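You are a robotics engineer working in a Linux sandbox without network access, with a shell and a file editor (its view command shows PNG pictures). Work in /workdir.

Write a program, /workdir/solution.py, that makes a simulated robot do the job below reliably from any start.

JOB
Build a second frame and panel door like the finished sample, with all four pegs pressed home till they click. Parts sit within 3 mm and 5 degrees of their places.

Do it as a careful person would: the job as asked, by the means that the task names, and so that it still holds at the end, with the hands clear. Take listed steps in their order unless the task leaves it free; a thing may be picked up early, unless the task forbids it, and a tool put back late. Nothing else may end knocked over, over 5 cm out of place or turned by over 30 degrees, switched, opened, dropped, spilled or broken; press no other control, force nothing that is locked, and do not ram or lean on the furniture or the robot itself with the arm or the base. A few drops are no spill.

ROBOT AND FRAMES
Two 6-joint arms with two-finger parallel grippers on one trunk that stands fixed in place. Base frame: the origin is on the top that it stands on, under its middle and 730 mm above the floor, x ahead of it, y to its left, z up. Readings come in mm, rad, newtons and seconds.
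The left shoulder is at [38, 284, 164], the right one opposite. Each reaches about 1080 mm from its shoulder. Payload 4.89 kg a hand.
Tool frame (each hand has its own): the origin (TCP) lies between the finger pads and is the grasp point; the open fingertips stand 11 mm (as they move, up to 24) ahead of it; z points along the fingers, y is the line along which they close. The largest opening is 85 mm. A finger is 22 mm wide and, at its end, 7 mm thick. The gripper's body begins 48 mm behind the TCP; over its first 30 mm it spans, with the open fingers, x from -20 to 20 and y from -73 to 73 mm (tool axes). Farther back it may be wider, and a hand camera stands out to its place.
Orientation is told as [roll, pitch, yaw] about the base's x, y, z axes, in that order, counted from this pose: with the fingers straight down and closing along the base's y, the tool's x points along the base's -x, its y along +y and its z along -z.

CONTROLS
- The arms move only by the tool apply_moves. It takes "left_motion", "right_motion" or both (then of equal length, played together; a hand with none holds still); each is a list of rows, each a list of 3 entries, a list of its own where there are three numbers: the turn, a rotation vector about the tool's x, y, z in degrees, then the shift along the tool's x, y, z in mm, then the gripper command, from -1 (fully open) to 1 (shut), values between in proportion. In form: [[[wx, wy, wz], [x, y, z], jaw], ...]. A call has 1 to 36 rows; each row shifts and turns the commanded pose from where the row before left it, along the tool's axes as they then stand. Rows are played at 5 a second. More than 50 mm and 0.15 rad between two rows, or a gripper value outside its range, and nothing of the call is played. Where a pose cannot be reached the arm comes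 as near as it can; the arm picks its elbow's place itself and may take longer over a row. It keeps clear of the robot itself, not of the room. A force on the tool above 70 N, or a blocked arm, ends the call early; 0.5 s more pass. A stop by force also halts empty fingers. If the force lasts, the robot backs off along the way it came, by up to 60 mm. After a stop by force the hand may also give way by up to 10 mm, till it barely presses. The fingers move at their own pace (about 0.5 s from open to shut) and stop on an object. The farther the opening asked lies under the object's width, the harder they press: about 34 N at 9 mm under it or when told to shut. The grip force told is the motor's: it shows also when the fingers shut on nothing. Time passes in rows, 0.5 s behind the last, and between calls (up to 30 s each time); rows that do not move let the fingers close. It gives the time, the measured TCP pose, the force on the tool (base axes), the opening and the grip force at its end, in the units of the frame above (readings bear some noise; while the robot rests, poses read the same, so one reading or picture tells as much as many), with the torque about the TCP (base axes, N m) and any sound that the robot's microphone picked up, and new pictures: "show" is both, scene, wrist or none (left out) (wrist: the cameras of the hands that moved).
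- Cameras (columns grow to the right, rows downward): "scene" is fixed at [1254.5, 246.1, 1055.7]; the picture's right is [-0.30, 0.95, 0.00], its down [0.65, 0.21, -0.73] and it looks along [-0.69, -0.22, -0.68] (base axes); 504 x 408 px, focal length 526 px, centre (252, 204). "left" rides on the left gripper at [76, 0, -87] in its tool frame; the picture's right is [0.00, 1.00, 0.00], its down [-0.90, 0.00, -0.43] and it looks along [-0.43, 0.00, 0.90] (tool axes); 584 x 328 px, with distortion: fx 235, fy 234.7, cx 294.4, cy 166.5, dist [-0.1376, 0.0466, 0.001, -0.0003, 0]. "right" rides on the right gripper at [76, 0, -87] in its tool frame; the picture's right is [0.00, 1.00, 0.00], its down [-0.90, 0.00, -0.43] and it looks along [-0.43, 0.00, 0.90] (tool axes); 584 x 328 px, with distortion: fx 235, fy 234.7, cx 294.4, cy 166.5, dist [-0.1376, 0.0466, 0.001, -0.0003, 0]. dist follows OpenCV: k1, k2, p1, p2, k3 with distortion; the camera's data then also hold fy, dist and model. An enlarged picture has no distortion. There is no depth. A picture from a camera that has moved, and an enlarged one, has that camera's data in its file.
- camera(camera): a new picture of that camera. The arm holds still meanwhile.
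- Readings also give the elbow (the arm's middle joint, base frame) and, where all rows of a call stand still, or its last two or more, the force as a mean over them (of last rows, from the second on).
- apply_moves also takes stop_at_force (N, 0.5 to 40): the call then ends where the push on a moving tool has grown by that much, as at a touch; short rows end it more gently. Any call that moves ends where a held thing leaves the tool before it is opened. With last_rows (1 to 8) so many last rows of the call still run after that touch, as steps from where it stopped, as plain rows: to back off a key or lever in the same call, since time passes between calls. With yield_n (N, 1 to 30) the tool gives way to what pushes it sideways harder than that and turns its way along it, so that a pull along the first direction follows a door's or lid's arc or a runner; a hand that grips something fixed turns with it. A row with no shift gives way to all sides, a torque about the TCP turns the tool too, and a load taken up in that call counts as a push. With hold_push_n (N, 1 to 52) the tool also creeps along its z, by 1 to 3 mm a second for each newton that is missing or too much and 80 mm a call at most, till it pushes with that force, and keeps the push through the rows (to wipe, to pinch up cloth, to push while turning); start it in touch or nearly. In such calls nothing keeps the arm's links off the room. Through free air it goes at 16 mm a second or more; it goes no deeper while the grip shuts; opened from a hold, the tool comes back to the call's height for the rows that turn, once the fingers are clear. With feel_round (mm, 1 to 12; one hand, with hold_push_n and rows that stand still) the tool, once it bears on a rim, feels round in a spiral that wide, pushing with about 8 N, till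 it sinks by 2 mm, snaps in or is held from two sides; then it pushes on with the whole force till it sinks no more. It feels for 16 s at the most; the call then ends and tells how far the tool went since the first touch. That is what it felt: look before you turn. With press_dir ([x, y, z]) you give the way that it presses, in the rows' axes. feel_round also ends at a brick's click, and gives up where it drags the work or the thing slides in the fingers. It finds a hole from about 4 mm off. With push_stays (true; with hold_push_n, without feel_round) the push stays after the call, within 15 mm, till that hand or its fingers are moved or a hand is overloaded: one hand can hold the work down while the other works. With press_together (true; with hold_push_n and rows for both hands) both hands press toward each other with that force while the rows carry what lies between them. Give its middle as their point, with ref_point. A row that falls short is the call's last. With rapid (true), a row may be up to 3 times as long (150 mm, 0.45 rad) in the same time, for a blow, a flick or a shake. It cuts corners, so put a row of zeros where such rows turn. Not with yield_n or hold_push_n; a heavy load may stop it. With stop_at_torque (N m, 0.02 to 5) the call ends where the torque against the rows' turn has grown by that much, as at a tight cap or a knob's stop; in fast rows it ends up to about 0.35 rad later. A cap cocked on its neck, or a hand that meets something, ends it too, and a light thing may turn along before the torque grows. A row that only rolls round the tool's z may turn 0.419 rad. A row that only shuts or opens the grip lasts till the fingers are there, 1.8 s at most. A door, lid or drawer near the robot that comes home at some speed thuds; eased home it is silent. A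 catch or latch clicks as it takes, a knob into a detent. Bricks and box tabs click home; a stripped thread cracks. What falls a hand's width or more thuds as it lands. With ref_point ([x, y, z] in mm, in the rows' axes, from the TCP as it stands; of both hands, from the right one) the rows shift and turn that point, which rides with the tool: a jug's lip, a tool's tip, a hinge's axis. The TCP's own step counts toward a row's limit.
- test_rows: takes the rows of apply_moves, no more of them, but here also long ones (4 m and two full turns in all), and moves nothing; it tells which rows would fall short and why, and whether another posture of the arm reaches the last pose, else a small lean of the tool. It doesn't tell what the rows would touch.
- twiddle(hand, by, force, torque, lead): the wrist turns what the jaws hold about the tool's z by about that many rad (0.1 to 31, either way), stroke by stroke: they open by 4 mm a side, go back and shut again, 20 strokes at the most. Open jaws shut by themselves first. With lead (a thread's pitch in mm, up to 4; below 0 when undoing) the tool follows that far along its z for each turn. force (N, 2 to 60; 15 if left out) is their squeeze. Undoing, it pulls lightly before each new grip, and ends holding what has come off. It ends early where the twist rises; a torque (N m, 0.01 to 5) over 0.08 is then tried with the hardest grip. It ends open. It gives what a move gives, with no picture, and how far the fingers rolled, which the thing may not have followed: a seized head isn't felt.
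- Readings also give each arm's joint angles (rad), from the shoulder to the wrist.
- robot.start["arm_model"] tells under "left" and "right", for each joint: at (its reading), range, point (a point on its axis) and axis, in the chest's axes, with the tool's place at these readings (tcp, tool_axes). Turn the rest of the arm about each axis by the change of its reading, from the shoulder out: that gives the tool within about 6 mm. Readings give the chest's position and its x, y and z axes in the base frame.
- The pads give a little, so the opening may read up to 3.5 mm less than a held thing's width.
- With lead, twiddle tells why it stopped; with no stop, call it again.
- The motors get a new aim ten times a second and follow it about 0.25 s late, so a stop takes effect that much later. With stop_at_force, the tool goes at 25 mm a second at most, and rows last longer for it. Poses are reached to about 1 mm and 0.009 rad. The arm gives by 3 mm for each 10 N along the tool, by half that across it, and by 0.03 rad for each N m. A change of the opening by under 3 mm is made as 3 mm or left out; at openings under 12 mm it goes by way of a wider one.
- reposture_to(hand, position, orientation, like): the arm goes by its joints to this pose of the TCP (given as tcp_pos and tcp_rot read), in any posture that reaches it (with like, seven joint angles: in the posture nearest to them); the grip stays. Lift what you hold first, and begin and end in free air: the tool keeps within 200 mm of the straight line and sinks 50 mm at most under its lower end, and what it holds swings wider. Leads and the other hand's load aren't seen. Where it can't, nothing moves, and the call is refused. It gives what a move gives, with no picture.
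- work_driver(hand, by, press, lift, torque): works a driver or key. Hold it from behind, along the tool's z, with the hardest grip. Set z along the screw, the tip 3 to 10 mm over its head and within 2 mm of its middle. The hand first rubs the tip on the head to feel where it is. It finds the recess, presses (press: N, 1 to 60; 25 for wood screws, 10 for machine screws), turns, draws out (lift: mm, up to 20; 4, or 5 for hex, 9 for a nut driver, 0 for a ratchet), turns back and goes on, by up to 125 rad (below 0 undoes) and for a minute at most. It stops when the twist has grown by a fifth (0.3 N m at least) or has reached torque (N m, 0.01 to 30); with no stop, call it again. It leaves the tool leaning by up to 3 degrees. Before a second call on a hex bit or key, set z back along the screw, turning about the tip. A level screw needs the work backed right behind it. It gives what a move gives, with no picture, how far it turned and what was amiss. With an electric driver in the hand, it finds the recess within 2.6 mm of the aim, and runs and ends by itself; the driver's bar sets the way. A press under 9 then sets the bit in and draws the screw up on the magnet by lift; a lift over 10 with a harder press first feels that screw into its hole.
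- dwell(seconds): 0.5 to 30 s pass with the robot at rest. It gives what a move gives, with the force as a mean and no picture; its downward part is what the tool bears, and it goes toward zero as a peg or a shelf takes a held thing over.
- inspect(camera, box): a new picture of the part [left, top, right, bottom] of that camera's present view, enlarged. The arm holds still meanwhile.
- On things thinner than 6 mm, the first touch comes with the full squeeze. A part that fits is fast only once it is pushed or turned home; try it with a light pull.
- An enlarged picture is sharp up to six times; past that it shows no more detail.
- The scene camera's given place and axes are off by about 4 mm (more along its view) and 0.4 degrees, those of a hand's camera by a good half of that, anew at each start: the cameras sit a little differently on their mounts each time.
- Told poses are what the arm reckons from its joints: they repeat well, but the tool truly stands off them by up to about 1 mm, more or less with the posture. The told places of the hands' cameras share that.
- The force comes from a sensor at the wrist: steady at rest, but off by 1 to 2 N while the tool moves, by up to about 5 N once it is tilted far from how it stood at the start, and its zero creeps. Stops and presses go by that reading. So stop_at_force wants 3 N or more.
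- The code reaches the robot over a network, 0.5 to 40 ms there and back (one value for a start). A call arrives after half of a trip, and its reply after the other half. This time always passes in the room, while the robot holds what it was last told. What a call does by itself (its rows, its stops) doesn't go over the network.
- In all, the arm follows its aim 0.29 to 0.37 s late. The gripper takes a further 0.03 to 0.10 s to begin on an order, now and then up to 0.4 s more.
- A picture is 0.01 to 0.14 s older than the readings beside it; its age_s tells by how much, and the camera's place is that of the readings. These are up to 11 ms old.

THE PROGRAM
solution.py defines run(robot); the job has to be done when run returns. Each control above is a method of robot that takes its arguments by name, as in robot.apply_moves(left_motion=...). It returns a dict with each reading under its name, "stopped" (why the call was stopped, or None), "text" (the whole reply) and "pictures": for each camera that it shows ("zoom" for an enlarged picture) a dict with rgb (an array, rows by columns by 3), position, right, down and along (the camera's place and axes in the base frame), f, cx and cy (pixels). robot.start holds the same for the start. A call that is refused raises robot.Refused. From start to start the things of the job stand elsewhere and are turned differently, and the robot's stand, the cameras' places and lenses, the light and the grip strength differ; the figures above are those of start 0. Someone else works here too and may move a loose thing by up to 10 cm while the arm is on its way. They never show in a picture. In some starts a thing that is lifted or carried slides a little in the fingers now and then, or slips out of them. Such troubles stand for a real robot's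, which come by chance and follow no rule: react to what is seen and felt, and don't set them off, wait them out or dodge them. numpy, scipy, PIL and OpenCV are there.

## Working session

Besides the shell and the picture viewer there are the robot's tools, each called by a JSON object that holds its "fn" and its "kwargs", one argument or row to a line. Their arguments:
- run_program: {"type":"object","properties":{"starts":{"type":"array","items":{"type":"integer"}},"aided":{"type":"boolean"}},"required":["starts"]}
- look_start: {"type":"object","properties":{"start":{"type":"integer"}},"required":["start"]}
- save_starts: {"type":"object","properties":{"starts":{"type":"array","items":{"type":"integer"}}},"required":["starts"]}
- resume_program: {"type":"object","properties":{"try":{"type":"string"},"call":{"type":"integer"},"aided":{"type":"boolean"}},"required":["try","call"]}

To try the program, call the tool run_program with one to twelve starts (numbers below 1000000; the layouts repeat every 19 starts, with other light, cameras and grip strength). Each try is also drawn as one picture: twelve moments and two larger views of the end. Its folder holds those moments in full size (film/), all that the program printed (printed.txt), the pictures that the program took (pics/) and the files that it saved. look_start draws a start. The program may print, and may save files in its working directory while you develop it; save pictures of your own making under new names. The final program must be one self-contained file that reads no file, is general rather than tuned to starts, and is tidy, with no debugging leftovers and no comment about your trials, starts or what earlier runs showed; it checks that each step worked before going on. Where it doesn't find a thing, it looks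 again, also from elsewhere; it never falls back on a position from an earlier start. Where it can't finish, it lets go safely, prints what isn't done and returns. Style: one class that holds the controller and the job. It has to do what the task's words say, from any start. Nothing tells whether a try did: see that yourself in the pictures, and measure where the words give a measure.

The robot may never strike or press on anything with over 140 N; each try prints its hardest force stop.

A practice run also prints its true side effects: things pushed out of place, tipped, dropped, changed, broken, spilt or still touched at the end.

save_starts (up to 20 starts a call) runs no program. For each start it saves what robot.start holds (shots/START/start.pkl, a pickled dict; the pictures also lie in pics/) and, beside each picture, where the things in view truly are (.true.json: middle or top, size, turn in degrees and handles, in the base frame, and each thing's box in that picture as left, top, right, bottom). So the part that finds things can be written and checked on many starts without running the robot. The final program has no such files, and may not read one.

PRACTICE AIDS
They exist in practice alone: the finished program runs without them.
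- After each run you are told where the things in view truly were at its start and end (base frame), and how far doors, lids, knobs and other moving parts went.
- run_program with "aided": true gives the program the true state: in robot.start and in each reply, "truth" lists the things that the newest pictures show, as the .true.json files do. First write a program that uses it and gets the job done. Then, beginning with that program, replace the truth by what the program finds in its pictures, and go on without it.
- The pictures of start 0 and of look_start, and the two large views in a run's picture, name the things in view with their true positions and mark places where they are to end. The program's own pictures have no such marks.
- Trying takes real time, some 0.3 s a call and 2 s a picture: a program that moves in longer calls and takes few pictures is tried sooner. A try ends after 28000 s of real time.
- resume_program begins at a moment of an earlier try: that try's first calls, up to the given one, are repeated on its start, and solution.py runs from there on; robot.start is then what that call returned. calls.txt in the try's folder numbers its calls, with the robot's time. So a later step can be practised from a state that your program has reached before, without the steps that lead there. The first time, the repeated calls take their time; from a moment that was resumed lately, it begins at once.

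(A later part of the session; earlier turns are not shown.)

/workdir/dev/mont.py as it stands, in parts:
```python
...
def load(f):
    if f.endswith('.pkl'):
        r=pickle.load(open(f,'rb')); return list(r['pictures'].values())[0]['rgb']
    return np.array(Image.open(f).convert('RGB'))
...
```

```bash
cd /workdir && cat src/50_handle.py
```

```text
    # ------------------------------------------------------------------ handling things

    def grasp(self, rot, corner, width, spreads, cost):
        """A way to hold a thing, in its frame: the fingertips' lowest edge or corner lies at this point."""
        lean = rot[2, 0]
        pos = corner - self.fingertip(width) * rot[:, 2] + 11 * np.sign(lean) * (abs(lean) > 0.1) * rot[:, 0]
        return SimpleNamespace(pos=pos, rot=rot, width=width, spreads=spreads, cost=cost)

    def cross_grasps(self, along, width, depth, cost=0.0):
        """Ways to grip a part across this width, at this point along it and this far over its middle plane."""
        ways = []
        for yaw, pitch in itertools.product((0, 180), (0, -12, 12, -25, 25)):
            corner = np.array([along + np.sign(pitch) * (11 if yaw else -11), 0, depth])
            ways.append(self.grasp(self.tool(yaw, pitch), corner, width, (22, 14, 8),
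                                   cost + abs(pitch) / (4 if depth > 0 else 8)))
        return ways

    def part_grasps(self, part):
        """Ways to take a wooden part: best deep and near its middle, else by its top edges or by a tenon."""
        (length, width, _), *tenons = KINDS[part.kind]["boxes"]
        depths = [(GRIP_DEPTH[part.kind], 0)] + [(SHALLOW_GRIP, 4)] * (part.kind != "panel")
        ways = [way for along in np.array([0, -1, 1, -2, 2]) * length / 8 for depth, cost in depths
                for way in self.cross_grasps(along, width, depth, cost + abs(along) / 15)]
        for along in (-86, 86) if "rail" in part.kind else ():
            ways += self.cross_grasps(along, tenons[0][1], -4.0, 11.0)
        return ways

    def peg_grasps(self, peg):
        """Ways to pick a peg up from above."""
        if abs(self.slope(peg)) > 58:
            top = peg.pos - 7.5 * np.sign(self.slope(peg)) * peg.rot[:, 0]
            ways = [self.grasp(self.tool(yaw), top, 10, (14, 8), 0) for yaw in range(0, 360, 30)]
        else:
            ways = []
            for yaw, pitch in itertools.product(self.heading(peg) + np.array([0, 180]), PEG_PITCHES):
                cost = max(pitch / 10, -pitch / 7)
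                ways += [*self.side_grasps(peg, yaw, pitch, cost), *self.end_grasps(peg, yaw + 90, pitch, cost + 3)]
        for way in ways:
            way.pos, way.rot = (way.pos - peg.pos) @ peg.rot, peg.rot.T @ way.rot
        return ways

    def side_grasps(self, peg, yaw, pitch, cost):
        """Ways to grip a lying peg across, in the base frame."""
        stations = (-9, -6, 3, 9) if pitch else (-7, -12, -2, -19, 8, 15, 19)
        for skew, along, depth in itertools.product((0, -14, 14), stations, (3.4, 2.2, 6.0)):
            yield self.grasp(self.tool(yaw + skew, pitch), peg.pos + along * peg.rot[:, 0] - depth * UP, 10,
                             (14, 9) if skew else (14, 8, 5),
                             cost + abs(skew) / 4 + abs(along + 8) / 5 + abs(depth - 3.4))

    def end_grasps(self, peg, yaw, pitch, cost):
        """Ways to grip a peg from end to end, as where it lies close along something, in the base frame."""
        ends = peg.pos + np.outer((-16.5, 16.5), peg.rot[:, 0])
        asides = (0, -1.5, 1.5, -3, 3) if pitch else (0, -2, 2, -4, 4, -6, 6, -7.5, 7.5, -9, 9, -10, 10)
        for skew, aside, depth in itertools.product((0, -5, 5, -10, 10, -15, 15, -22, 22), asides, (3.4, 1.8)):
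            way = self.grasp(self.tool(yaw + skew, pitch), peg.pos + aside * self.turned(yaw + skew)[:, 0] - depth * UP,
                             33, (12, 7), cost + abs(skew) / 6)
            x, _, z = ((ends - way.pos) @ way.rot).T
            overlap = min(11 - np.abs(x).max(), 1.5 * (self.fingertip(33) - z.max()))
            if overlap > 0.8:
                way.cost += 5 / overlap - 1
                yield way

    @staticmethod
    def holding(part, grasp):
        return part.pos + part.rot @ grasp.pos, part.rot @ grasp.rot

    def missed(self, part, grasp):
        """How often this grasp has failed on a part that lay here."""
        return sum(self.alike(self.holding(part, grasp), miss, 5) for miss in self.misses)

    def obstacles(self, part):
        """Boxes round all that a hand must keep off while it handles this part."""
        boxes = self.boxes(self.others(part)) + self.tall_things()
        for sample in self.loose("sample"):
            boxes += [(sample.pos + sample.rot @ [x, y, 0], sample.rot, np.array([5, 5, 26]))
                      for x in (-113.5, 113.5) for y in (-83, 83)]
        return boxes

    def clearance(self, pos, rot, opening, obstacles):
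        """The room round the pads (less the floor just under them) and round the rest of the hand."""
        pads, bulk = (pos + points @ rot.T for points in self.hand_points(opening))
        near = [box for box in obstacles if self.distance(pos, [box]) < 330]
        touch = min(self.distance(pads, near).min(), pads[:, 2].min())
        return touch if touch < 0.6 else self.distance(pads + 5 * UP, near).min(), self.distance(bulk, near).min()

    def spread(self, pose, grasp, obstacles):
        """The best opening to come to or leave this grasp with, and what its want of room costs; or None."""
        choices = []
        for n, extra in enumerate((0,) + grasp.spreads):
            pads, bulk = self.clearance(*pose, min(grasp.width + extra, 85), obstacles)
            if pads > 0.8 and bulk > 3:
                choices.append((1.5 * max(0, 4 - pads) + max(0, 10 - bulk) / 3 + 0.8 * n, grasp.width + extra))
            elif n == 0:
                return None
            if n and choices and choices[-1][0] <= 0.8 * n:
                break
        return min(choices[1:], default=None)

    def plans(self, part, targets, grasps, hands=HANDS):
        """The ways to bring a part to one of these poses with one of these grasps, the best first."""
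        obstacles = self.obstacles(part)
        options = []
        for hand, grasp in itertools.product(hands, grasps):
            pos, rot = self.holding(part, grasp)
            spare, roll = min(self.reach(hand, pos, rot), self.reach(hand, self.above(pos), rot))
            change = abs(roll - self.reach(hand, *self.aim[hand])[1]) / 200 + 3 * (hand != self.hand)
            change += 5 * self.missed(part, grasp)
            for target in targets if spare > 0 else ():
                pos, rot = self.holding(target, grasp)
                end_spare, end_roll = min(self.reach(hand, pos, rot), self.reach(hand, self.above(pos), rot))
                if end_spare > 0:
                    cost = grasp.cost + change + abs(end_roll - roll) / 150 + 20 / (min(spare, end_spare) + 6)
                    options.append(SimpleNamespace(hand=hand, grasp=grasp, target=target, cost=cost))
        ready, spreads = [], {}
        for option in sorted(options, key=lambda option: option.cost) + [None]:
            while ready and (option is None or ready[0].cost <= option.cost):
                yield ready.pop(0)
            if option:
                ends = []
                for place in (part, option.target):
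                    key = id(option.grasp), id(place)
                    if key not in spreads and None not in ends:
                        spreads[key] = self.spread(self.holding(place, option.grasp), option.grasp, obstacles)
                    ends.append(spreads.get(key))
                if None not in ends:
                    option.cost += ends[0][0] + ends[1][0] - 1.6
                    option.wide, option.release = ends[0][1], ends[1][1]
                    ready = sorted(ready + [option], key=lambda option: option.cost)

    @staticmethod
    def above(pos):
        return np.array([pos[0], pos[1], max(CLEAR_HEIGHT, pos[2] + 45)])

    def cargo(self, part, grasp):
        """A held part's points in the tool's frame."""
        pos, rot = self.holding(part, grasp)
        return (self.footprint(part)[::3] - pos) @ rot

    def approach(self, part, targets, grasps, hands=HANDS):
        """Brings a hand over a part, by the best plan that the robot can follow. Gives that plan."""
        barred = []
        for plan in self.plans(part, targets, grasps, hands):
            pick, place = self.holding(part, plan.grasp), self.holding(plan.target, plan.grasp)
            if any(hand == plan.hand and self.alike(pick, first, 25) and self.alike(place, second, 25)
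                   for hand, first, second in barred):
                continue
            over = self.above(pick[0]), pick[1]
            onward = self.route(plan.hand, over, (self.above(place[0]), place[1]), self.cargo(part, plan.grasp))
            if onward and self.travel(plan.hand, *over, then=[[pick], [over], onward, [place]]):
                return plan
            barred.append((plan.hand, pick, place))
            if len(barred) == 40:
                break
        self.misses += [pick for _, pick, _ in barred]
        raise RuntimeError(f"there is no way to take a {part.kind}")

    def take(self, part, targets, grasps):
        """Closes the jaws on a part, for a move to one of its targets. Both are functions, asked after each look."""
        for _ in range(5):
            plan = self.approach(part, targets(), grasps())
            before = self.copy(part)
            self.misses.append(self.holding(part, plan.grasp))
            if not self.confirm(part):
                self.relocate(part)
                continue
            if np.abs(self.extent([part]) - self.extent([before])).max() > 3:
                self.misses.pop()
                plan = self.approach(part, targets(), grasps())
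                self.misses.append(self.holding(part, plan.grasp))
            pos, rot = self.holding(part, plan.grasp)
            self.jaw[self.hand] = min(plan.wide, 85.0)
            nearby = [thing for thing in self.things if thing.kind != "board" and self.distance(pos, self.boxes([thing])) < 70]
            lowest = (pos + self.hand_points(plan.wide)[0] @ rot.T)[:, 2].min()
            lift = self.extent(nearby)[:, 2].max() + 7 - lowest
            self.move(pos + lift * UP, rot)
            before = self.copy(part)
            if not self.confirm(part) or np.abs(self.extent([part]) - self.extent([before])).max() > 4:
                self.relocate(part)
                continue
            pos, rot = self.holding(part, plan.grasp)
            self.trim(pos + lift * UP, rot)
            touched = not self.feel(pos, 5.0, step=3.0)
            short = self.pose(self.hand)[0] - pos
            if short[2] > 2.5 or np.linalg.norm(short) > 4:
                self.aim[self.hand] = self.pose(self.hand)
                self.rise()
                self.relocate(part)
                continue
            if touched:
                self.move(pos + (short[2] + 1.0) * UP)
            plan.idle = self.reply[f"{self.hand}_wrist_force"][2]
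            self.set_jaw(max(plan.grasp.width - 12, 0))
            if self.grips(plan):
                plan.part, plan.points = part, self.cargo(part, plan.grasp)
                self.load = plan
                self.misses.pop()
                return plan
            self.set_jaw(plan.wide)
            self.rise()
            self.relocate(part)
        raise RuntimeError(f"a {part.kind} could not be gripped")

    def come_shut(self, pos, yaws, then=()):
        """Brings a hand to this place with its fingers shut and pointing down, turned to one of these yaws."""
        options = [(self.angle_between(self.tool(yaw), self.aim[hand][1]) + 500 * (hand != self.hand), hand, yaw)
                   for hand in HANDS for yaw in yaws]
        for _, hand, yaw in sorted(options):
            rot = self.tool(yaw)
            poses = [(stop, rot) for stop in (self.above(pos), pos, *then)]
            if min(self.reach(hand, *pose)[0] for pose in poses) > 0 and self.travel(hand, *poses[0], then=[[pose] for pose in poses[1:]]):
                self.jaw[hand] = 0.0
                return self.move(pos)
        raise RuntimeError("no hand gets there to push")

    def release(self, opening):
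        self.load = None
        self.set_jaw(opening)
        self.rise()

    def bring_over(self, plan, target):
        """Lifts the load and carries it over a target."""
        pos, rot = self.holding(target, plan.grasp)
        if not self.travel(self.hand, self.above(pos), rot):
            raise RuntimeError(f"there is no way to carry a {plan.part.kind}")
        if not self.grips(plan):
            self.load = None
            raise RuntimeError(f"a {plan.part.kind} slipped out of the fingers")

    def grips(self, plan):
        return abs(self.opening() + 1 - plan.grasp.width) < 4

    def check_load(self, plan):
        """Measures how the load sits in the jaws and corrects the grasp. Gives by how much it has slid."""
        part, grasp = plan.part, plan.grasp
        pos, rot = self.pose(self.hand)
        expected = self.new_part(part.kind, pos - rot @ grasp.rot.T @ grasp.pos, rot @ grasp.rot.T)
        view = self.snap(self.extent([expected]))
        reaches = (3, 2, 1.5, 1, 0.8, 0.8) if part.kind == "peg" else (9, 7, 5, 3, 2, 1.2, 1.2)
        held = self.fit([self.copy(expected)], [view], (), reaches, free=True)
        if held.support < 0.55:
            return math.inf
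        if part.kind == "peg":
            # One picture tells little of so small a thing's depth and tilt, so only its tip is followed.
            eye, tip = ((point - expected.pos) @ expected.rot for point in (view.eye, held.pos + 16 * held.rot[:, 0]))
            shift = eye + (tip - eye) * eye[2] / (eye[2] - tip[2]) - [16, 0, 0]
            held = self.new_part("peg", expected.pos + expected.rot @ shift, expected.rot)
        grasp.pos, grasp.rot = (pos - held.pos) @ held.rot, held.rot.T @ rot
        return np.abs(self.extent([held]) - self.extent([expected])).max()

    def set_down(self, plan, target):
        """Lowers the load onto a target till it bears there, and lets it go."""
        pos, rot = self.holding(target, plan.grasp)
        self.move(pos + 30 * UP, rot)
        self.feel(pos + 0.3 * UP, 5.0, step=3.0)
        self.release(plan.release)
        plan.part.pos, plan.part.rot = target.pos.copy(), target.rot.copy()

    def loosen(self, part):
        """Draws a part that lies too close to others to be gripped away from them, by the fingertips on its top."""
        def room(shift):
            gaps = self.distance(self.footprint(part) + shift, self.boxes(self.others(part, self.board, self.fence)))
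            return min(gaps.min(), 20) + np.minimum(gaps, 25).mean() - abs(part.pos + shift - self.board.pos)[0] / 20

        for _ in range(3):
            if part.kind == "peg" or next(self.plans(part, [part], self.part_grasps(part)), None):
                return
            shift = max((20 * self.turned(yaw)[:, 0] for yaw in range(0, 360, 15)), key=room)
            top = part.pos + (PART_TOP - PART_MID + self.fingertip(0)) * UP
            self.come_shut(top + 15 * UP, self.heading(part) + np.arange(0, 360, 90), [top, top + shift])
            self.feel(top - 4 * UP, 4.0)
            self.press(8.0, shift)
            self.ease_off()
            self.relocate(part)

    def carry(self, part, targets):
        """Picks a part up and lays it down at one of these poses."""
        self.loosen(part)
        grasps = self.peg_grasps if part.kind == "peg" else self.part_grasps
        plan = self.take(part, lambda: targets, lambda: grasps(part))
        self.bring_over(plan, plan.target)
        if part.kind != "peg":
            self.check_load(plan)
        self.set_down(plan, plan.target)
        if not self.confirm(part):
            self.relocate(part)

    def free_places(self, part, keep_off, wish):
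        """Places on the board where a part can lie clear of everything, the nearest to this point first."""
        cell, board = 5.0, self.board
        local = np.stack(np.meshgrid(np.arange(-175, 176, cell), np.arange(-530, 531, cell), 13.0, indexing="ij"), -1)[:, :, 0]
        points = board.pos + local @ board.rot.T
        free = (self.distance(points, self.boxes(self.others(part, board)) + keep_off) > 8).astype(np.uint8)
        length, width, _ = np.max(KINDS[part.kind]["boxes"], axis=0)
        places = []
        for yaw in (180,) if part.kind == "peg" else (0, 90):
            room = (length + 24, 50) if part.kind == "peg" else (length + 6, width + (6 if part.kind == "panel" else 24))
            kernel = np.ones([int(side / cell) + 1 for side in (room[::-1] if yaw == 90 else room)], np.uint8)
            fits = cv2.erode(free, kernel, borderType=cv2.BORDER_CONSTANT, borderValue=0)
            spare = np.minimum(cv2.distanceTransform(fits, cv2.DIST_L2, 3) * cell, 25)
            places += [(np.linalg.norm(points[i, j] - wish) - 6 * spare[i, j], points[i, j], yaw) for i, j in np.argwhere(fits)]
        chosen = []
        for _, point, yaw in sorted(places, key=lambda place: place[0]):
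            if all(np.linalg.norm(point - other) > 60 for other, _ in chosen):
                chosen.append((point, yaw))
                yield self.part_at(part.kind, point, self.heading(board) + yaw)

    def laid_like(self, peg, place):
        """A peg's pose for laying it down at this place, as it slopes now, just over the board."""
        slope = min(max(self.slope(peg), -45), 45)
        height = BOARD_TOP + 0.5 + self.peg_height(slope)
        return self.new_part("peg", [place.pos[0], place.pos[1], height], self.turned(self.heading(place), slope))

    def put_aside(self, part, keep_off, wish=None):
        """Moves a loose thing to a free place on the board, outside these boxes."""
        if part.kind == "peg":
            self.examine_peg(part)
        self.loosen(part)
        for place in itertools.islice(self.free_places(part, keep_off, part.pos if wish is None else wish), 8):
            if part.kind == "peg":
                targets, grasps = [self.laid_like(part, place)], self.peg_grasps(part)
            else:
                targets, grasps = [place, self.beside(place, part.kind, 0, 0, 180)], self.part_grasps(part)
            if next(self.plans(part, targets, grasps), None):
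                return self.carry(part, targets)
        raise RuntimeError(f"a {part.kind} cannot be moved aside")
```

```bash
cd /workdir && cat src/60_job.py
```

```text
    # ------------------------------------------------------------------ the frame and the panels

    def places(self, slot, gap=0.0):
        """The poses that a part may have in this slot, or this far out of it."""
        if slot == "first stile":
            return [self.beside(self.fence, "stile", 0, 30 + gap, 0)]
        kind, x, y, headings, _, _ = SLOTS[slot]
        return [self.beside(self.door["first stile"], kind, x, y + gap, yaw) for yaw in headings]

    @staticmethod
    def gaps(slot):
        return SLOTS[slot][4:] if slot in SLOTS else (7.0, 0.0)

    def nearest_place(self, part, slot):
        return self.copy(max(self.places(slot), key=lambda place: np.sum(place.rot * part.rot)))

    def misfit(self, part, slot):
        """How far a part is out of a slot, and how far the worse of its ends is to one side."""
        place = self.nearest_place(part, slot)
        half = KINDS[part.kind]["boxes"][-1][0] / 2
        offs = np.array([part.pos - place.pos + end * half * (part.rot[:, 0] - place.rot[:, 0]) for end in (-1, 1)])
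        offs = offs @ self.fence.rot
        if slot == "first stile":
            return offs[:, 1].max(), max(abs(offs[:, 0].mean()) - 15, np.ptp(offs[:, 1]))
        return offs[:, 1].max(), max(np.abs(offs[:, 0]).max(), np.ptp(offs[:, 1]))

    def area(self, x_span, y_span):
        """A box over the board, from spans measured from the fence's middle."""
        middle = self.fence.pos + self.fence.rot @ [np.mean(x_span), np.mean(y_span), 0]
        return middle, self.fence.rot, np.array([np.ptp(x_span) / 2, np.ptp(y_span) / 2, 60])

    def lane(self, slot):
        """The box that a part and the fingers sweep on the way into a slot."""
        gap = 10.0 if slot == "first stile" else SLOTS[slot][4]
        local = (self.extent(self.places(slot)[:1] + self.places(slot, gap)[:1]) - self.fence.pos) @ self.fence.rot
        low, high = local.min(axis=0), local.max(axis=0)
        aside, behind = (7, 16) if "stile" in slot else (6, 6) if "panel" in slot else (16, 6)
        return self.area((low[0] - aside, high[0] + aside), (low[1] - 4, high[1] + behind))

    def intruders(self, box, part):
        return [thing for thing in self.loose(*WOODEN, "peg")
                if thing is not part and self.distance(self.footprint(thing), [box]).min() < 0]

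    def inspect_door(self):
        """Measures the door and all that lies on its part of the board."""
        zone = self.area((-150, 150), (-10, 310))
        view = self.look(self.corners(zone) * [1, 1, 0] + PART_MID * UP, 330 * UP, border=0.0)
        shown = [thing for thing in self.things if thing.kind in WOODEN + ("fence",)
                 and self.visible(view, self.footprint(thing), []).mean() > 0.7]
        matched = [thing for thing in shown if self.refit(thing, [view])]
        if matched:
            mount = self.mount[self.hand]
            self.fit(matched, [view], self.without(self.things, matched), (1.5, 1.2, 1), hand=self.hand)
            self.mount[self.hand] = mount
        self.add_pegs([view])
        for part in self.without(shown, matched + [self.fence]):
            if not (part.fitted and part.support > 0.4):
                self.relocate(part)

    def make_room(self, box, part):
        """Moves loose things other than this part out of a box, and out of the whole work area if it can."""
        for _ in range(8):
            things = sorted(self.intruders(box, part), key=lambda thing: thing.kind == "peg")
            if not things:
                return
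            for thing, keep_off in itertools.product(things, (self.area((-165, 165), (-20, 385)), box)):
                try:
                    self.put_aside(thing, [keep_off, box])
                    break
                except RuntimeError:
                    if self.load or self.without([thing], self.things):
                        raise
        raise RuntimeError("the way into the door cannot be cleared")

    def clear_pegs(self):
        """Takes the pegs out of the work area while there is room round them."""
        for _ in PEG_HOLES:
            for peg in self.intruders(self.area((-150, 150), (0, 240)), None):
                if peg.kind == "peg" and next(self.plans(peg, [peg], self.peg_grasps(peg)), None):
                    self.put_aside(peg, [self.area((-165, 165), (-20, 385))])
                    break

    def tenon_offsets(self):
        """How far the free end of each rail is to one side of its place."""
        stile = self.door["first stile"]
        ends = [[(self.door[slot].pos + end * self.door[slot].rot[:, 0] - stile.pos) @ stile.rot for end in (-97, 97)]
                for slot in RAILS]
        return np.array([max(pair, key=lambda end: end[1])[0] - SLOTS[slot][1] for slot, pair in zip(RAILS, ends)])

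    def slide_grasps(self, part, slot):
        """Ways to grip a part that keep the fingers out of the door's way."""
        outer = np.sign(part.rot[:, 0] @ self.fence.rot[:, 1])
        widths = [box[1] for box in KINDS[part.kind]["boxes"]]
        if slot in RAILS:
            return (self.cross_grasps(-30 * outer, widths[0], GRIP_DEPTH[part.kind], 9.0 * part.fitted)
                    + self.cross_grasps(92 * outer, widths[1], -4.0, 6.0))
        if part.kind == "panel":
            return self.cross_grasps(45 * outer, widths[0], OVER_TENONS)
        depth = OVER_TENONS if slot in SLOTS else GRIP_DEPTH[part.kind]
        return [way for along in (0, -55, 55) for way in self.cross_grasps(along, widths[0], depth, abs(along) / 10)]

    def slide(self, part, slot):
        """Grips a part that lies before its slot and slides it in over the board, feeling for the way."""
        sideways, outward = self.fence.rot[:, 0], self.fence.rot[:, 1]
        start_gap, end_gap = self.gaps(slot)
        seen, home = self.copy(part), self.nearest_place(part, slot)
        if slot == "first stile":
            home.pos += sideways * np.clip((part.pos - home.pos) @ sideways, -12, 12)
        elif slot == "second stile":
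            home.pos += sideways * self.tenon_offsets().mean()
        end = self.new_part(part.kind, home.pos + max(end_gap, 1.0) * outward, home.rot)
        plan = self.take(part, lambda: [end], lambda: self.slide_grasps(part, slot))
        self.load = None
        if np.linalg.norm(part.pos - seen.pos) > 4:
            return self.release(plan.wide)
        home.pos += (part.pos - seen.pos) * [1, 1, 0]
        self.refit(part, [self.snap(self.extent([part]), 25.0)], (2.5, 1.5, 1, 0.8))
        pos, rot = self.pose(self.hand)
        gap = (part.pos - home.pos) @ outward
        turn = home.rot @ part.rot.T
        goal, rot = home.pos + turn @ (pos - part.pos), turn @ rot
        goal[2] = pos[2] + np.clip((self.reply[f"{self.hand}_wrist_force"][2] - plan.idle - 0.5) / 7, 0, 0.6)
        if 8 < gap < start_gap - 5 and self.misfit(seen, slot)[1] > 2.5:
            self.feel(pos + (start_gap - gap) * outward, 15.0)
            gap = start_gap
        for shift in (0.0, 0.0, 1.0, -1.0, 2.0, -2.0):
            self.trim(goal + shift * sideways + gap * outward, rot)
            self.feel(goal + shift * sideways + (end_gap or -2.0) * outward, 7.0, rot, step=2.5)
            gap = (self.pose(self.hand)[0] - goal) @ outward
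            if gap < end_gap + 3:
                break
            gap += 2.5
        else:
            gap = start_gap
            self.feel(goal + gap * outward, 15.0)
        self.aim[self.hand] = self.pose(self.hand)
        part.pos, part.rot = home.pos + max(gap, 0.0) * outward, home.rot
        return self.release(plan.release)

    def square_rails(self):
        """Swings the rails' free ends to where the second stile's mortises will meet them."""
        for _ in range(5):
            offsets = self.tenon_offsets()
            if np.ptp(offsets) < 1.4 and np.abs(offsets).max() < 2:
                return
            slot = RAILS[np.abs(offsets).argmax()]
            self.slide(self.door[slot], slot)
            self.inspect_door()

    def shove(self, part, slot, along, force):
        """Pushes a part home with the side of the shut fingers, at this point along the fence from its middle."""
        outward, sideways = self.fence.rot[:, 1], self.fence.rot[:, 0]
        half = np.max((self.extent([part]) - part.pos) @ outward)
        contact = (half + 11) * outward + along * sideways + (14.5 + self.fingertip(0) - PART_MID) * UP
        start = part.pos + contact + 5 * outward
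        place = self.places(slot)[0].pos
        end = start + ((place + contact - start) @ outward - (0 if part.kind == "panel" else 6)) * outward
        self.come_shut(start + 26 * UP, self.heading(self.fence) + np.array([90, -90]), [start, end])
        if not self.feel(start, 5.0, step=3.0):
            raise RuntimeError("something lies behind the door")
        self.feel(end, force)
        gap = (self.pose(self.hand)[0] - contact - place) @ outward
        part.pos = part.pos + (max(gap, 0) - (part.pos - place) @ outward) * outward
        self.move(self.aim[self.hand][0] + 4 * outward)
        self.rise()

    def push_home(self, part, slot):
        for along, force in [(0.0, 7.0)] if part.kind == "panel" else [(0.0, 14.0), (-90.0, 10.0), (90.0, 10.0)]:
            self.shove(part, slot, along, force)

    def choose(self, slots):
        """The slot and loose part to go on with: one that lies before its slot, else the least hindered."""
        def effort(pair):
            slot, part = pair
            gap, aside = self.misfit(part, slot)
            return 1000 * len(self.intruders(self.lane(slot), part)) + 500 * (aside > 6) + abs(gap) + aside

        pairs = [(slot, part) for slot in slots for part in self.loose(SLOTS[slot][0] if slot in SLOTS else "stile")]
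        if not pairs:
            raise RuntimeError(f"the {slots[0]} is not to be seen")
        return min(pairs, key=effort)

    def fit_part(self, slots):
        """Fits a part into one of these slots."""
        slot, part = self.choose(slots)
        start_gap, end_gap = self.gaps(slot)
        self.make_room(self.lane(slot), part)
        for attempt in range(8):
            gap, aside = self.misfit(part, slot)
            if not part.sided:
                self.find_groove(part)
                gap, aside = self.misfit(part, slot)
            if not (-4 < gap < start_gap + 10 and aside < 8 and self.is_flat(part)):
                self.carry(part, self.places(slot, start_gap))
            elif not part.sided:
                continue
            elif gap < 1.6 + 0.15 * attempt and aside < (2.6 if part.kind == "panel" else 1.8 + 0.1 * attempt):
                part.fitted = True
                self.door[slot] = part
                return
            else:
                if slot == "second stile" and gap > start_gap - 5:
                    self.square_rails()
                if gap > end_gap + 4 or not end_gap:
                    self.slide(part, slot)
                if end_gap and self.misfit(part, slot)[0] < end_gap + 4:
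                    self.push_home(part, slot)
            self.inspect_door()
        raise RuntimeError(f"the {slot} does not go home")

    # ------------------------------------------------------------------ the pegs

    def hole(self, name):
        """The middle of a peg hole's rim."""
        stile = self.door[name[0]]
        return stile.pos + stile.rot @ KINDS["stile"]["holes"][name[1]]

    def measure_hole(self, name):
        """Measures a hole, with its stile, from where the hand is."""
        self.refit(self.door[name[0]], [self.snap(self.hole(name)[None], 35.0)], (3, 2, 1.5, 1, 0.8))
        return self.hole(name)

    def upright_in(self, name, depth):
        """The poses of a peg that stands this deep in a hole."""
        middle = self.hole(name) + (16.5 - depth) * UP
        return [self.new_part("peg", middle, self.turned(yaw, 90)) for yaw in range(0, 360, 30)]

    def head_grasps(self, peg):
        """Ways to take a peg by its head so that it can be stood in a hole."""
        if peg.rot[2, 0] < -0.95:
            return self.peg_grasps(peg)
        if abs(peg.rot[2, 0]) > 0.15 or abs(peg.pos[2] - KINDS["peg"]["mid"]) > 2:
            return []
        return [self.grasp(self.tool(180, 60), np.array([-7.8, 0, -3.8]), 10, (12,), 0)]

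    def hovering(self, plan, name, height):
        """The hand's pose when the tip of the peg that it holds is this high over a hole."""
        return self.holding(self.new_part("peg", self.hole(name) + (16.5 + height) * UP, plan.target.rot), plan.grasp)

    def stand_peg(self, name):
        """Picks a loose peg up and stands it in this hole."""
        if not self.loose("peg"):
            self.search_pegs()

        def ready(peg):
            grasps = [grasp for grasp in self.head_grasps(peg) if not self.missed(peg, grasp)]
            return any(self.plans(peg, self.upright_in(name, 10), grasps))

        def effort(peg):
            plan = next(self.plans(peg, [peg], self.peg_grasps(peg)), None)
            return -1 if ready(peg) else plan.cost if plan else 99

        peg = min(self.loose("peg"), key=effort)
        if not ready(peg):
            self.put_aside(peg, [self.area((-190, 190), (-60, 290))], self.fence.pos + self.fence.rot @ [30, -140, 0])
        self.examine_peg(peg)
        plan = self.take(peg, lambda: self.upright_in(name, 10), lambda: self.head_grasps(peg))
        pos, rot = self.pose(self.hand)
        plan.grasp.rot = peg.rot.T @ rot
        plan.grasp.pos = plan.grasp.rot @ ((pos - peg.pos) @ rot * [1, 0, 1])
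        self.bring_over(plan, plan.target)
        self.move(*self.hovering(plan, name, 9.0))
        if self.slope(peg) < 45 and self.check_load(plan) > 3.5:
            raise RuntimeError("a peg has slid in the fingers")
        self.insert_peg(plan, name)

    def shift_peg(self, name):
        """Draws the standing peg out and stands it in another hole."""
        peg = self.standing
        plan = self.take(peg, lambda: self.upright_in(name, 10), lambda: self.head_grasps(peg))
        self.standing, peg.hole, peg.fitted = None, None, False
        if not self.feel(self.aim[self.hand][0] + 24 * UP, 8.0):
            raise RuntimeError("a peg does not come out")
        self.bring_over(plan, plan.target)
        self.move(*self.hovering(plan, name, 9.0))
        self.insert_peg(plan, name)

    def insert_peg(self, plan, name):
        """Feels for a hole with the tip of the held peg, and lets the peg go in it."""
        self.measure_hole(name)
        pos, rot = self.hovering(plan, name, 2.0)
        ways = np.array([self.unit(rot[:, 0] * [1, 1, 0]), rot[:, 1]])
        for shift in np.array(HOLE_SEARCH) @ ways:
            self.trim(pos + shift, rot)
            self.feel(pos + shift - 12 * UP, 4.0, step=1.0)
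            if 4.5 < pos[2] - self.pose(self.hand)[0][2] < 10:
                self.feel(pos + shift - 12 * UP, 7.0, step=1.0)
            depth = pos[2] - 2 - self.pose(self.hand)[0][2]
            if depth > 6:
                break
            self.move(self.aim[self.hand][0] + (depth + 2) * UP)
        else:
            raise RuntimeError("a peg does not find its hole")
        peg = self.standing = plan.part
        peg.pos, peg.rot = self.hole(name) + (16.5 - depth) * UP, plan.target.rot
        peg.hole, peg.fitted = name, True
        self.load = None
        self.set_jaw(plan.release)
        self.move(self.aim[self.hand][0] - 22 * rot[:, 2])
        self.rise()

    def press_peg(self):
        """Presses the standing peg with the shut fingertips, harder and harder, and listens for its click."""
        peg, clicks = self.standing, self.clicks
        rim = self.hole(peg.hole) + self.fingertip(0) * UP
        self.come_shut(rim + 32 * UP, range(-180, 180, 30))
        if self.feel(rim + 8 * UP, 5.0):
            self.things, self.standing = self.others(peg), None
            raise RuntimeError("no peg stands in the hole")
        for force in (20, 35, 52):
            if self.clicks == clicks:
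                self.press(force)
        proud = self.ease_off() - rim[2]
        peg.pos[2] = PART_TOP + proud - 15.5
        if proud > 16.5:
            self.push_home(self.door["second stile"], "second stile")
            raise RuntimeError("a peg does not go down")
        if self.clicks > clicks:
            self.pegged.add(peg.hole)
            self.standing = None
        else:
            peg.tried.add(peg.hole)

    def fit_peg(self, holes):
        """Takes a peg to one of these free holes after the other, till it clicks in one."""
        if self.misfit(self.door["second stile"], "second stile")[0] > 0.9:
            self.push_home(self.door["second stile"], "second stile")
        if not self.standing:
            self.stand_peg(holes[0])
        peg = self.standing
        while self.standing:
            untried = [name for name in holes if name not in peg.tried]
            if not untried:
                peg.tried.clear()
                raise RuntimeError("a peg clicks in none of the holes")
            if peg.hole not in untried:
                self.shift_peg(min(untried, key=lambda name: np.linalg.norm(self.hole(name) - peg.pos)))
            self.press_peg()

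    # ------------------------------------------------------------------ the job

    def missing(self):
        slots = [slot for slot in ("first stile", *SLOTS) if slot not in self.door]
        return slots, [name for name in PEG_HOLES if name not in self.pegged]

    def review(self):
        """Takes the parts that have left their slots off the list of those in place."""
        for slot, part in list(self.door.items()):
            if "first stile" not in self.door or not self.is_flat(part) or max(self.misfit(part, slot)) > 7:
                part.fitted = False
                del self.door[slot]

    def next_step(self):
        if not self.door or not self.missing()[0]:
            self.inspect_door()
        self.review()
        slots, holes = self.missing()
        if not slots:
            return self.fit_peg(holes)
        if slots[0] == "first stile":
            self.clear_pegs()
        stage = slots[0].split()[-1]
        return self.fit_part([slot for slot in slots if slot.endswith(stage)] if stage != "stile" else slots[:1])

    def let_go(self):
        """Puts back whatever is held and lifts the hand clear."""
        plan = self.load
        if plan and self.grips(plan):
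            plan.release, place = plan.wide, self.copy(plan.part)
            if place.kind == "peg" and abs(self.slope(place)) > 45:
                free = self.free_places(plan.part, [self.area((-190, 190), (-60, 290))], place.pos)
                targets = [self.laid_like(place, spot) for spot in itertools.islice(free, 12)]
                place = getattr(next(self.plans(place, targets, [plan.grasp], [self.hand]), None), "target", place)
            self.bring_over(plan, place)
            self.set_down(plan, place)
        elif self.opening() > self.jaw[self.hand] + 2:
            self.set_jaw(self.opening() + 8)
        self.load = None
        self.rise()

    def attempt(self, *steps):
        """Runs these steps till one goes wrong. Tells whether none did."""
        try:
            for step in steps:
                step()
        except (RuntimeError, self.robot.Refused) as trouble:
            print(f"Setback: {trouble}")
            return False
        return True

    def build(self):
        self.hand = "left"
        self.use("right")
        lost, setbacks = True, 0
        while any(self.missing()) and setbacks < 8:
            lost = not self.attempt(*[self.let_go, self.survey] * lost, self.next_step)
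            setbacks += lost
        self.attempt(self.let_go, self.park)
        slots, holes = self.missing()
        if slots or holes:
            print(f"Not done: {', '.join(slots + [f'{len(holes)} of the pegs'])}")


def run(robot):
    DoorBuilder(robot).build()
```

```bash
cd /workdir && cat dev/hooks.py dev/sm.sh dev/lg.sh dev/sub.py && awk 'length>120{print FILENAME":"FNR": "length}' src/*.py
```

```text
# ---------------------------------------------------------------- DEV HOOKS
import pickle as _pk, time as _time, traceback as _tb, io as _io, base64 as _b64, os as _os
_D=SimpleNamespace(n=0,calls=0,depth=0,t0=_time.time(),log=None,truth={},b=None)
def _log(*a):
    if _D.log is None: _D.log=open('log.txt','w')
    print('%4d %5.0f'%(_D.calls,_time.time()-_D.t0),'  '*_D.depth,*a,file=_D.log,flush=True)
def _f(x):
    if isinstance(x,SimpleNamespace):
        if hasattr(x,'kind'):
            tl=math.degrees(math.acos(max(-1,min(1,x.rot[2,2]))))
            return '<%s %.1f %.1f %.1f y%.1f%s s%.2f>'%(x.kind,*x.pos,DoorBuilder.heading(x),' t%.1f'%(-math.degrees(math.asin(x.rot[2,0])) if x.kind=='peg' else tl) if tl>.3 else '',x.support)
        if hasattr(x,'grasp'): return '<plan %s g%s w%s wide%s rel%s c%.1f>'%(x.hand,_f(x.grasp.pos),x.grasp.width,x.wide,x.release,x.cost)
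        if hasattr(x,'told_eye'): return '<v%d f%.0f>'%(getattr(x,'n',-1),x.f)
        return '<ns>'
    if isinstance(x,np.ndarray):
        if x.shape==(3,3): return 'R(%.1f,%.1f)'%(math.degrees(math.atan2(-x[0,1],x[1,1])),math.degrees(math.atan2(x[2,0],-x[2,2])))
        return '['+' '.join('%.1f'%v for v in x)+']' if x.ndim==1 and len(x)<7 else 'A%s'%(x.shape,)
    if isinstance(x,float): return '%.2f'%x
    if isinstance(x,(list,tuple)): return '('+' '.join(_f(v) for v in x[:5])+')'
    if callable(x): return 'fn'
    return str(x)
def _wrap(name,pre=True,post=None):
    fn=getattr(DoorBuilder,name)
    def w(self,*a,**k):
        if pre: _log(name,*map(_f,a),*['%s=%s'%(q,_f(v)) for q,v in k.items()])
        _D.depth+=1
        try: r=fn(self,*a,**k)
        except RuntimeError as e:
            if not getattr(e,'seen',0): e.seen=1; _log('!!',e)
            raise
        finally: _D.depth-=1
        if post: post(self,r,*a,**k)
        return r
    setattr(DoorBuilder,name,w)
def _state(self,name):
    d={k:v for k,v in self.__dict__.items() if k not in('robot','edge_tables','reply')}
    _pk.dump(d,open(name,'wb'))
def _snap(self,r,*a,**k):
    _D.n+=1; r.n=_D.n
    _pk.dump(dict(pic=_D.pic,hand=self.hand,pose=self.pose(self.hand),opening=self.opening(),things=self.things,mount=self.mount,balance=self.balance,truth=_D.pt),open('v%03d.pkl'%_D.n,'wb'))
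    _log('snap',_D.n,self.hand,'eye',_f(r.eye),'f%.0f'%r.f)
def _feel(self,r,*a,**k):
    h=self.hand; _log('feel',_f(a[0]),int(a[1]),'ok' if r else 'STOP',_f(self.pose(h)[0]-a[0]),'F',_f(np.array(self.reply[h+'_wrist_force'])))
def _truth(p):
    nm={'stile':'stile','wide rail':'wide','narrow rail':'narrow','panel':'raised','peg':'dark peg'}.get(p.kind,'?')
    c=[t for t in _D.pt or [] if nm in t['name']]
    if not c: return ''
    t=min(c,key=lambda t:np.linalg.norm(t['centre']-p.pos)); return 'd%s y%d'%(_f(p.pos-t['centre']),t['yaw'])+(' t%d'%t['tilt'] if t['tilt'] not in(0,86) else '')
for _n in 'calibrate search_pegs relocate take bring_over carry put_aside make_room clear_pegs slide shove fit_part stand_peg shift_peg insert_peg press_peg let_go park inspect_door'.split(): _wrap(_n)
_wrap('snap',False,_snap); _wrap('feel',False,_feel)
_wrap('survey',True,lambda s,r:[_log(' ',_f(t),_truth(t)) for t in s.things])
_wrap('calibrate',False,lambda s,r,*a:_log('mount',s.hand,np.round(s.mount[s.hand][:3],2),np.round(np.degrees(s.mount[s.hand][3:]),3)))
_wrap('approach',False,lambda s,r,*a:_log('approach',_f(r),*map(_f,s.aim[s.hand])))
_wrap('confirm',False,lambda s,r,p:_log('confirm',r,_f(p),_truth(p)))
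_wrap('examine_peg',True,lambda s,r,p,*a:_log('examined',_f(p),_truth(p)))
_wrap('relocate',False,lambda s,r,p:_log('relocated',_f(p),_truth(p)))
_wrap('find_groove',True,lambda s,r,p:_log('groove',p.sided,_f(p),_truth(p)))
_wrap('groove_contrast',False,lambda s,r,*a:_log('contrast',_f(r)))
_wrap('check_load',False,lambda s,r,p:_log('load slid',_f(float(r)),*([_f(p.grasp.pos),_f(p.grasp.rot)] if r>3 else [])))
_wrap('set_jaw',False,lambda s,r,w:_log('jaw',_f(float(w)),s.opening(),'F',s.reply[s.hand+'_wrist_force']))
_wrap('trim',False,lambda s,r,p,R:_log('trim err',_f(s.pose(s.hand)[0]-p),_f(s.angle_between(s.pose(s.hand)[1],R))))
_wrap('inspect_door',False,lambda s,r:_log('door',*['%s:%s'%(k[:6],_f(np.array(s.misfit(p,k))) if k!='first stile' else _f(p)+_truth(p)) for k,p in s.door.items()]))
_wrap('misfit',False,lambda s,r,p,k:_tb.extract_stack()[-3].name=='fit_part' and _log('misfit',k,_f(np.array(r))))
_wrap('unobstructed',False,lambda s,r,p:r or _log('obstructed',_D.text[:300]))
_wrap('travel',False,lambda s,r,h,p,R,**k:r or _log('no travel',h,_f(p),_f(R)))
_wrap('tenon_offsets',False,lambda s,r:_log('tenons',_f(r)))
_wrap('choose',False,lambda s,r,*a:_log('choose',_f(r)))
_ns=DoorBuilder.next_step
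def _next(self):
    _state(self,'state%04d.pkl'%_D.calls); _log('=== STEP, state saved')
    return _ns(self)
DoorBuilder.next_step=_next
class _Spy:
    def __init__(s,r): s.r=r; s.start=r.start; s.Refused=r.Refused
    def __getattr__(s,name):
        def call(**k):
            r=getattr(s.r,name)(**k); _D.calls+=1; _D.text=r['text']
            if name=='inspect': _D.pic=r['pictures']['zoom']; _D.pt=r.get('truth')
            if name=='apply_moves':
                ex=[l[:(60 if l.startswith('stopped in') else 200)] for l in r['text'].split('\n') if l.strip() and not ('changed by as much' in l) and not l.startswith(('left_','right_','chest','t:','left j','right j','stops so far'))]
                if ex or 'hold_push_n' in k: _log('  robot:',ex,*([k['hold_push_n'],r[_D.b.hand+'_tcp_pos'][2]] if 'hold_push_n' in k else []))
            return r
        return call
def run(robot):
    spy=_Spy(robot); _D.pt=None
    try:
        if 'arm_model' in robot.start and 'STATE' not in globals():
            b=_D.b=DoorBuilder(spy)
        else:
            b=_D.b=DoorBuilder.__new__(DoorBuilder); b.__dict__.update(_pk.loads(_b64.b64decode(STATE[1])))
            b.clicks=0; b.__dict__.setdefault('standing',None); b.__dict__.setdefault('misses',[]); [(t.__dict__.setdefault('hole',None),t.__dict__.setdefault('tried',set())) for t in b.things]; b.robot=spy; b.edge_tables={}; b.reply=robot.dwell(seconds=.5); _D.calls=STATE[0]+1; b.resumed=True
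        _main(b)
    except Exception:
        _log(_tb.format_exc()); print(_tb.format_exc()[-900:])
    print('real %.0f s, calls %d, pics %d'%(_time.time()-_D.t0,_D.calls,_D.n))
def _main(b): b.build()
#!/bin/bash
# dev/sm.sh NNN : one-screen summary of every try of a run
for d in /workdir/runs/$1_*; do echo "== $(basename $d) snaps $(grep -c 'heard: snap' $d/log.txt) thuds $(grep -c 'thud' $d/log.txt) $(tail -1 $d/printed.txt)"; grep -E '!!|Traceback|Error' $d/log.txt | sed -E 's/^ *([0-9]+) +[0-9]+ +/  \1 /; s/a move was stopped: stopped in //; s/; the commanded.*//' | cut -c1-110 | uniq | head -${N:-12}; grep 'Not done' $d/printed.txt; done
#!/bin/bash
# dev/lg.sh [run [from to]] : compact log; with a call range, all lines of it
d=/workdir/runs/$1; [ -d $d ] || d=$(ls -d /workdir/runs/$1* | tail -1)
if [ -n "$2" ]; then awk -v a=$2 -v b=$3 '$1>=a && $1<=b' $d/log.txt | grep -v -E ' relocate <| examine_peg <| take <| bring_over '
else grep -v -E "${X:-zzzz}| snap | relocate <| examine_peg <| take <| trim err| jaw | approach | confirm True| make_room| inspect_door| STEP| bring_over | fit_part | find_groove| no travel| park| let_go| feel .* 5 ok| put_aside" $d/log.txt; fi | sed -E 's/^ *([0-9]+) +[0-9]+ +/\1 /; s/ fn//g; s/ s0.00//g; s/ 22.0 y/ y/g' | cut -c1-${W:-150}
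def sub(f,a,b):
    f='/workdir/src/'+f.replace('.py','')+'.py' if '/' not in f else f
    s=open(f).read(); assert s.count(a)==1,(f,a,s.count(a)); open(f,'w').write(s.replace(a,b))
def between(f,a,b,new):
    f='/workdir/src/'+f+'.py'; s=open(f).read(); i=s.index(a); j=s.index(b,i) if b else len(s); open(f,'w').write(s[:i]+new+s[j:])
src/20_vision.py:375: 124
src/40_scene.py:46: 123
src/40_scene.py:101: 122
src/40_scene.py:209: 124
src/50_handle.py:173: 127
src/50_handle.py:211: 139
src/50_handle.py:291: 127
src/50_handle.py:297: 121
src/50_handle.py:301: 128
```

```bash
cd /workdir && dev/lg.sh 034_start8 735 770 | head -50; cat dev/vv.py | head -40
```

```text
735 feel [390.9 -195.8 36.2] 5 ok [-0.0 0.7 -0.5] F [-0.3 -0.6 0.7]
736 jaw 45.00 44.9 F [-0.2, -0.8, 0.6]
738 snap 174 left eye [390.3 -118.9 186.8] f1149
738 confirm True <peg 390.6 -187.0 16.3 y179.9 t3.0 s0.97> d[-0.4 1.0 1.3] y-77
741 snap 175 left eye [390.3 -238.7 195.8] f682
743 snap 176 left eye [390.0 -133.1 195.8] f662
743 examined <peg 390.9 -187.0 15.8 y179.8 t3.0 s1.00> d[-0.1 1.0 0.8] y-77
744 approach <plan left g[-23.2 0.0 17.8] w10 wide22 rel22 c1.2> [413.1 -187.1 95.0] R(-0.2,57.0)
745 snap 177 left eye [448.5 -187.0 208.2] f902
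745 confirm True <peg 391.4 -187.2 15.8 y179.9 t3.0 s1.00> d[0.4 0.8 0.8] y-77
747 snap 178 left eye [449.3 -186.7 164.0] f737
747 confirm True <peg 391.5 -187.3 15.8 y179.8 t3.0 s1.00> d[0.5 0.7 0.8] y-77
750 trim err [0.6 0.1 -0.0] 0.33
751 feel [413.8 -187.4 34.7] 5 ok [-0.3 -0.6 0.8] F [3.0 -3.7 4.0]
752 jaw 0.00 10.0 F [2.7, -3.9, 3.7]
756 snap 179 left eye [332.4 -9.3 125.0] f1042
756 load slid inf [-23.0 0.0 18.6] R(179.9,60.3)
756 !! a peg has slid in the fingers
756 let_go
760 feel [413.5 -187.4 35.8] 5 ok [-0.4 -0.7 0.5] F [3.0 -3.8 3.8]
761 jaw 22.00 22.1 F [2.8, -4.1, 4.0]
762 survey
764 snap 180 left eye [521.4 108.8 434.9] f358
766 snap 181 left eye [521.1 388.9 434.6] f360
768 snap 182 left eye [420.9 378.3 435.1] f360
770 snap 183 left eye [361.7 107.9 435.3] f361
770 park
#!/usr/bin/env python3
# dev/vv.py run:n run:n ... : raw views (believed things drawn if -d)
import sys
sys.path.insert(0,'/workdir/dev')
from off import *
ims=[]; d='-d' in sys.argv
for a in sys.argv[1:]:
    if ':' not in a: continue
    run,ns=a.split(':')
    for n in ns.split(','):
        b,v=loadv(run,int(n))
        im=draw(b,v,[t for t in b.things if d and t.kind!='board' and b.visible(v,b.footprint(t),[]).any()])
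        if '-m' in sys.argv: im[(cv2.dilate(v.dark,None)-v.dark)>0]=(0,255,0)
        cv2.putText(im,run[4:]+':'+n,(4,16),0,.55,(255,255,0),2); ims.append(cv2.resize(im,None,fx=.8,fy=.8,interpolation=cv2.INTER_AREA) if len(sys.argv)>3 else im)
mont(ims,3 if len(ims)>4 else 2)
```

```bash
cd /workdir && python3 dev/vv.py 034_start8:179 && grep -h "load slid" runs/034_*/log.txt | awk '{print $5}' | sort -n | tr '\n' ' '
```

```text
inf 0.08 0.12 0.16 0.16 0.27 0.27 0.29 0.34 0.35 0.36 0.37 0.38 0.38 0.39 0.41 0.41 0.42 0.42 0.45 0.45 0.47 0.47 0.47 0.48 0.48 0.48 0.49 0.54 0.56 0.59 0.62 0.62 0.62 0.62 0.63 0.64 0.68 0.68 0.70 0.73 0.79 0.80 0.81 0.83 0.88 0.88 0.89 0.90 0.91 0.93 0.93 0.93 0.93 0.95 0.96 0.98 1.00 1.01 1.02 1.02 1.03 1.03 1.05 1.06 1.07 1.08 1.08 1.08 1.10 1.11 1.11 1.11 1.12 1.13 1.14 1.17 1.18 1.18 1.23 1.23 1.23 1.27 1.28 1.28 1.32 1.33 1.33 1.34 1.36 1.43 1.45 1.47 1.48 1.49 1.51 1.55 1.55 1.55 1.56 1.56 1.57 1.59 1.66 1.66 1.73 1.82 1.83 1.86 1.86 2.00 2.24 2.30 2.34 2.46 2.63 2.67 2.96 3.49 3.93 4.73 4.90 4.99 5.16 5.28 5.37 5.38 5.58 6.43 9.20 11.76 
```

View /workdir/dev/m.png

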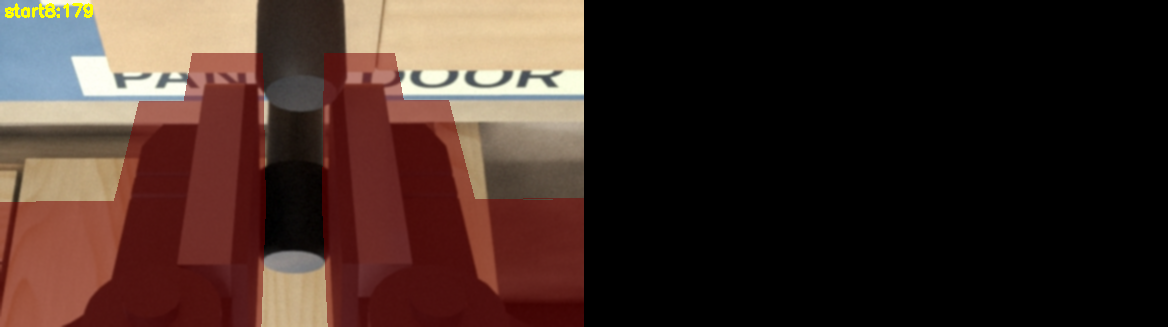

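```bash
cd /workdir && grep -B1 "load slid" runs/034_start8/log.txt | grep snap | tail -5; grep -n "truth\|peg" runs/034_start8/log.txt | sed -n '1,1p' >/dev/null; python3 - <<'P'
import pickle,numpy as np
d=pickle.load(open('/workdir/runs/034_start8/v179.pkl','rb'))
print(d['pose'],d['opening'])
for t in d['truth']:
    if 'peg' in t['name']: print(t['name'],t['centre'],t['yaw'],t['tilt'])
P
```

```text
 591  1112      snap 145 left eye [170.0 104.3 123.2] f975
 702  1298      snap 167 left eye [124.1 55.0 123.0] f961
 756  1391      snap 179 left eye [332.4 -9.3 125.0] f1042
 798  1451      snap 193 right eye [350.0 -71.7 120.2] f970
 896  1619      snap 208 right eye [352.5 -73.1 120.0] f961
(array([444.3,  -9.2,  81.7]), array([[-8.71276051e-01,  9.81585905e-04,  4.90792298e-01],
       [-1.08420217e-19,  9.99998000e-01, -1.99999867e-03],
       [-4.90793280e-01, -1.74255094e-03, -8.71274308e-01]])) 10.0
dark peg [435.0, -9.0, 49.0] 162.0 0
dark peg [463.0, -9.0, 58.0] -15.0 1
dark peg [236.0, 156.0, 30.0] 105.0 0
peg block [232.0, -172.0, 20.0] 90.0 0
```

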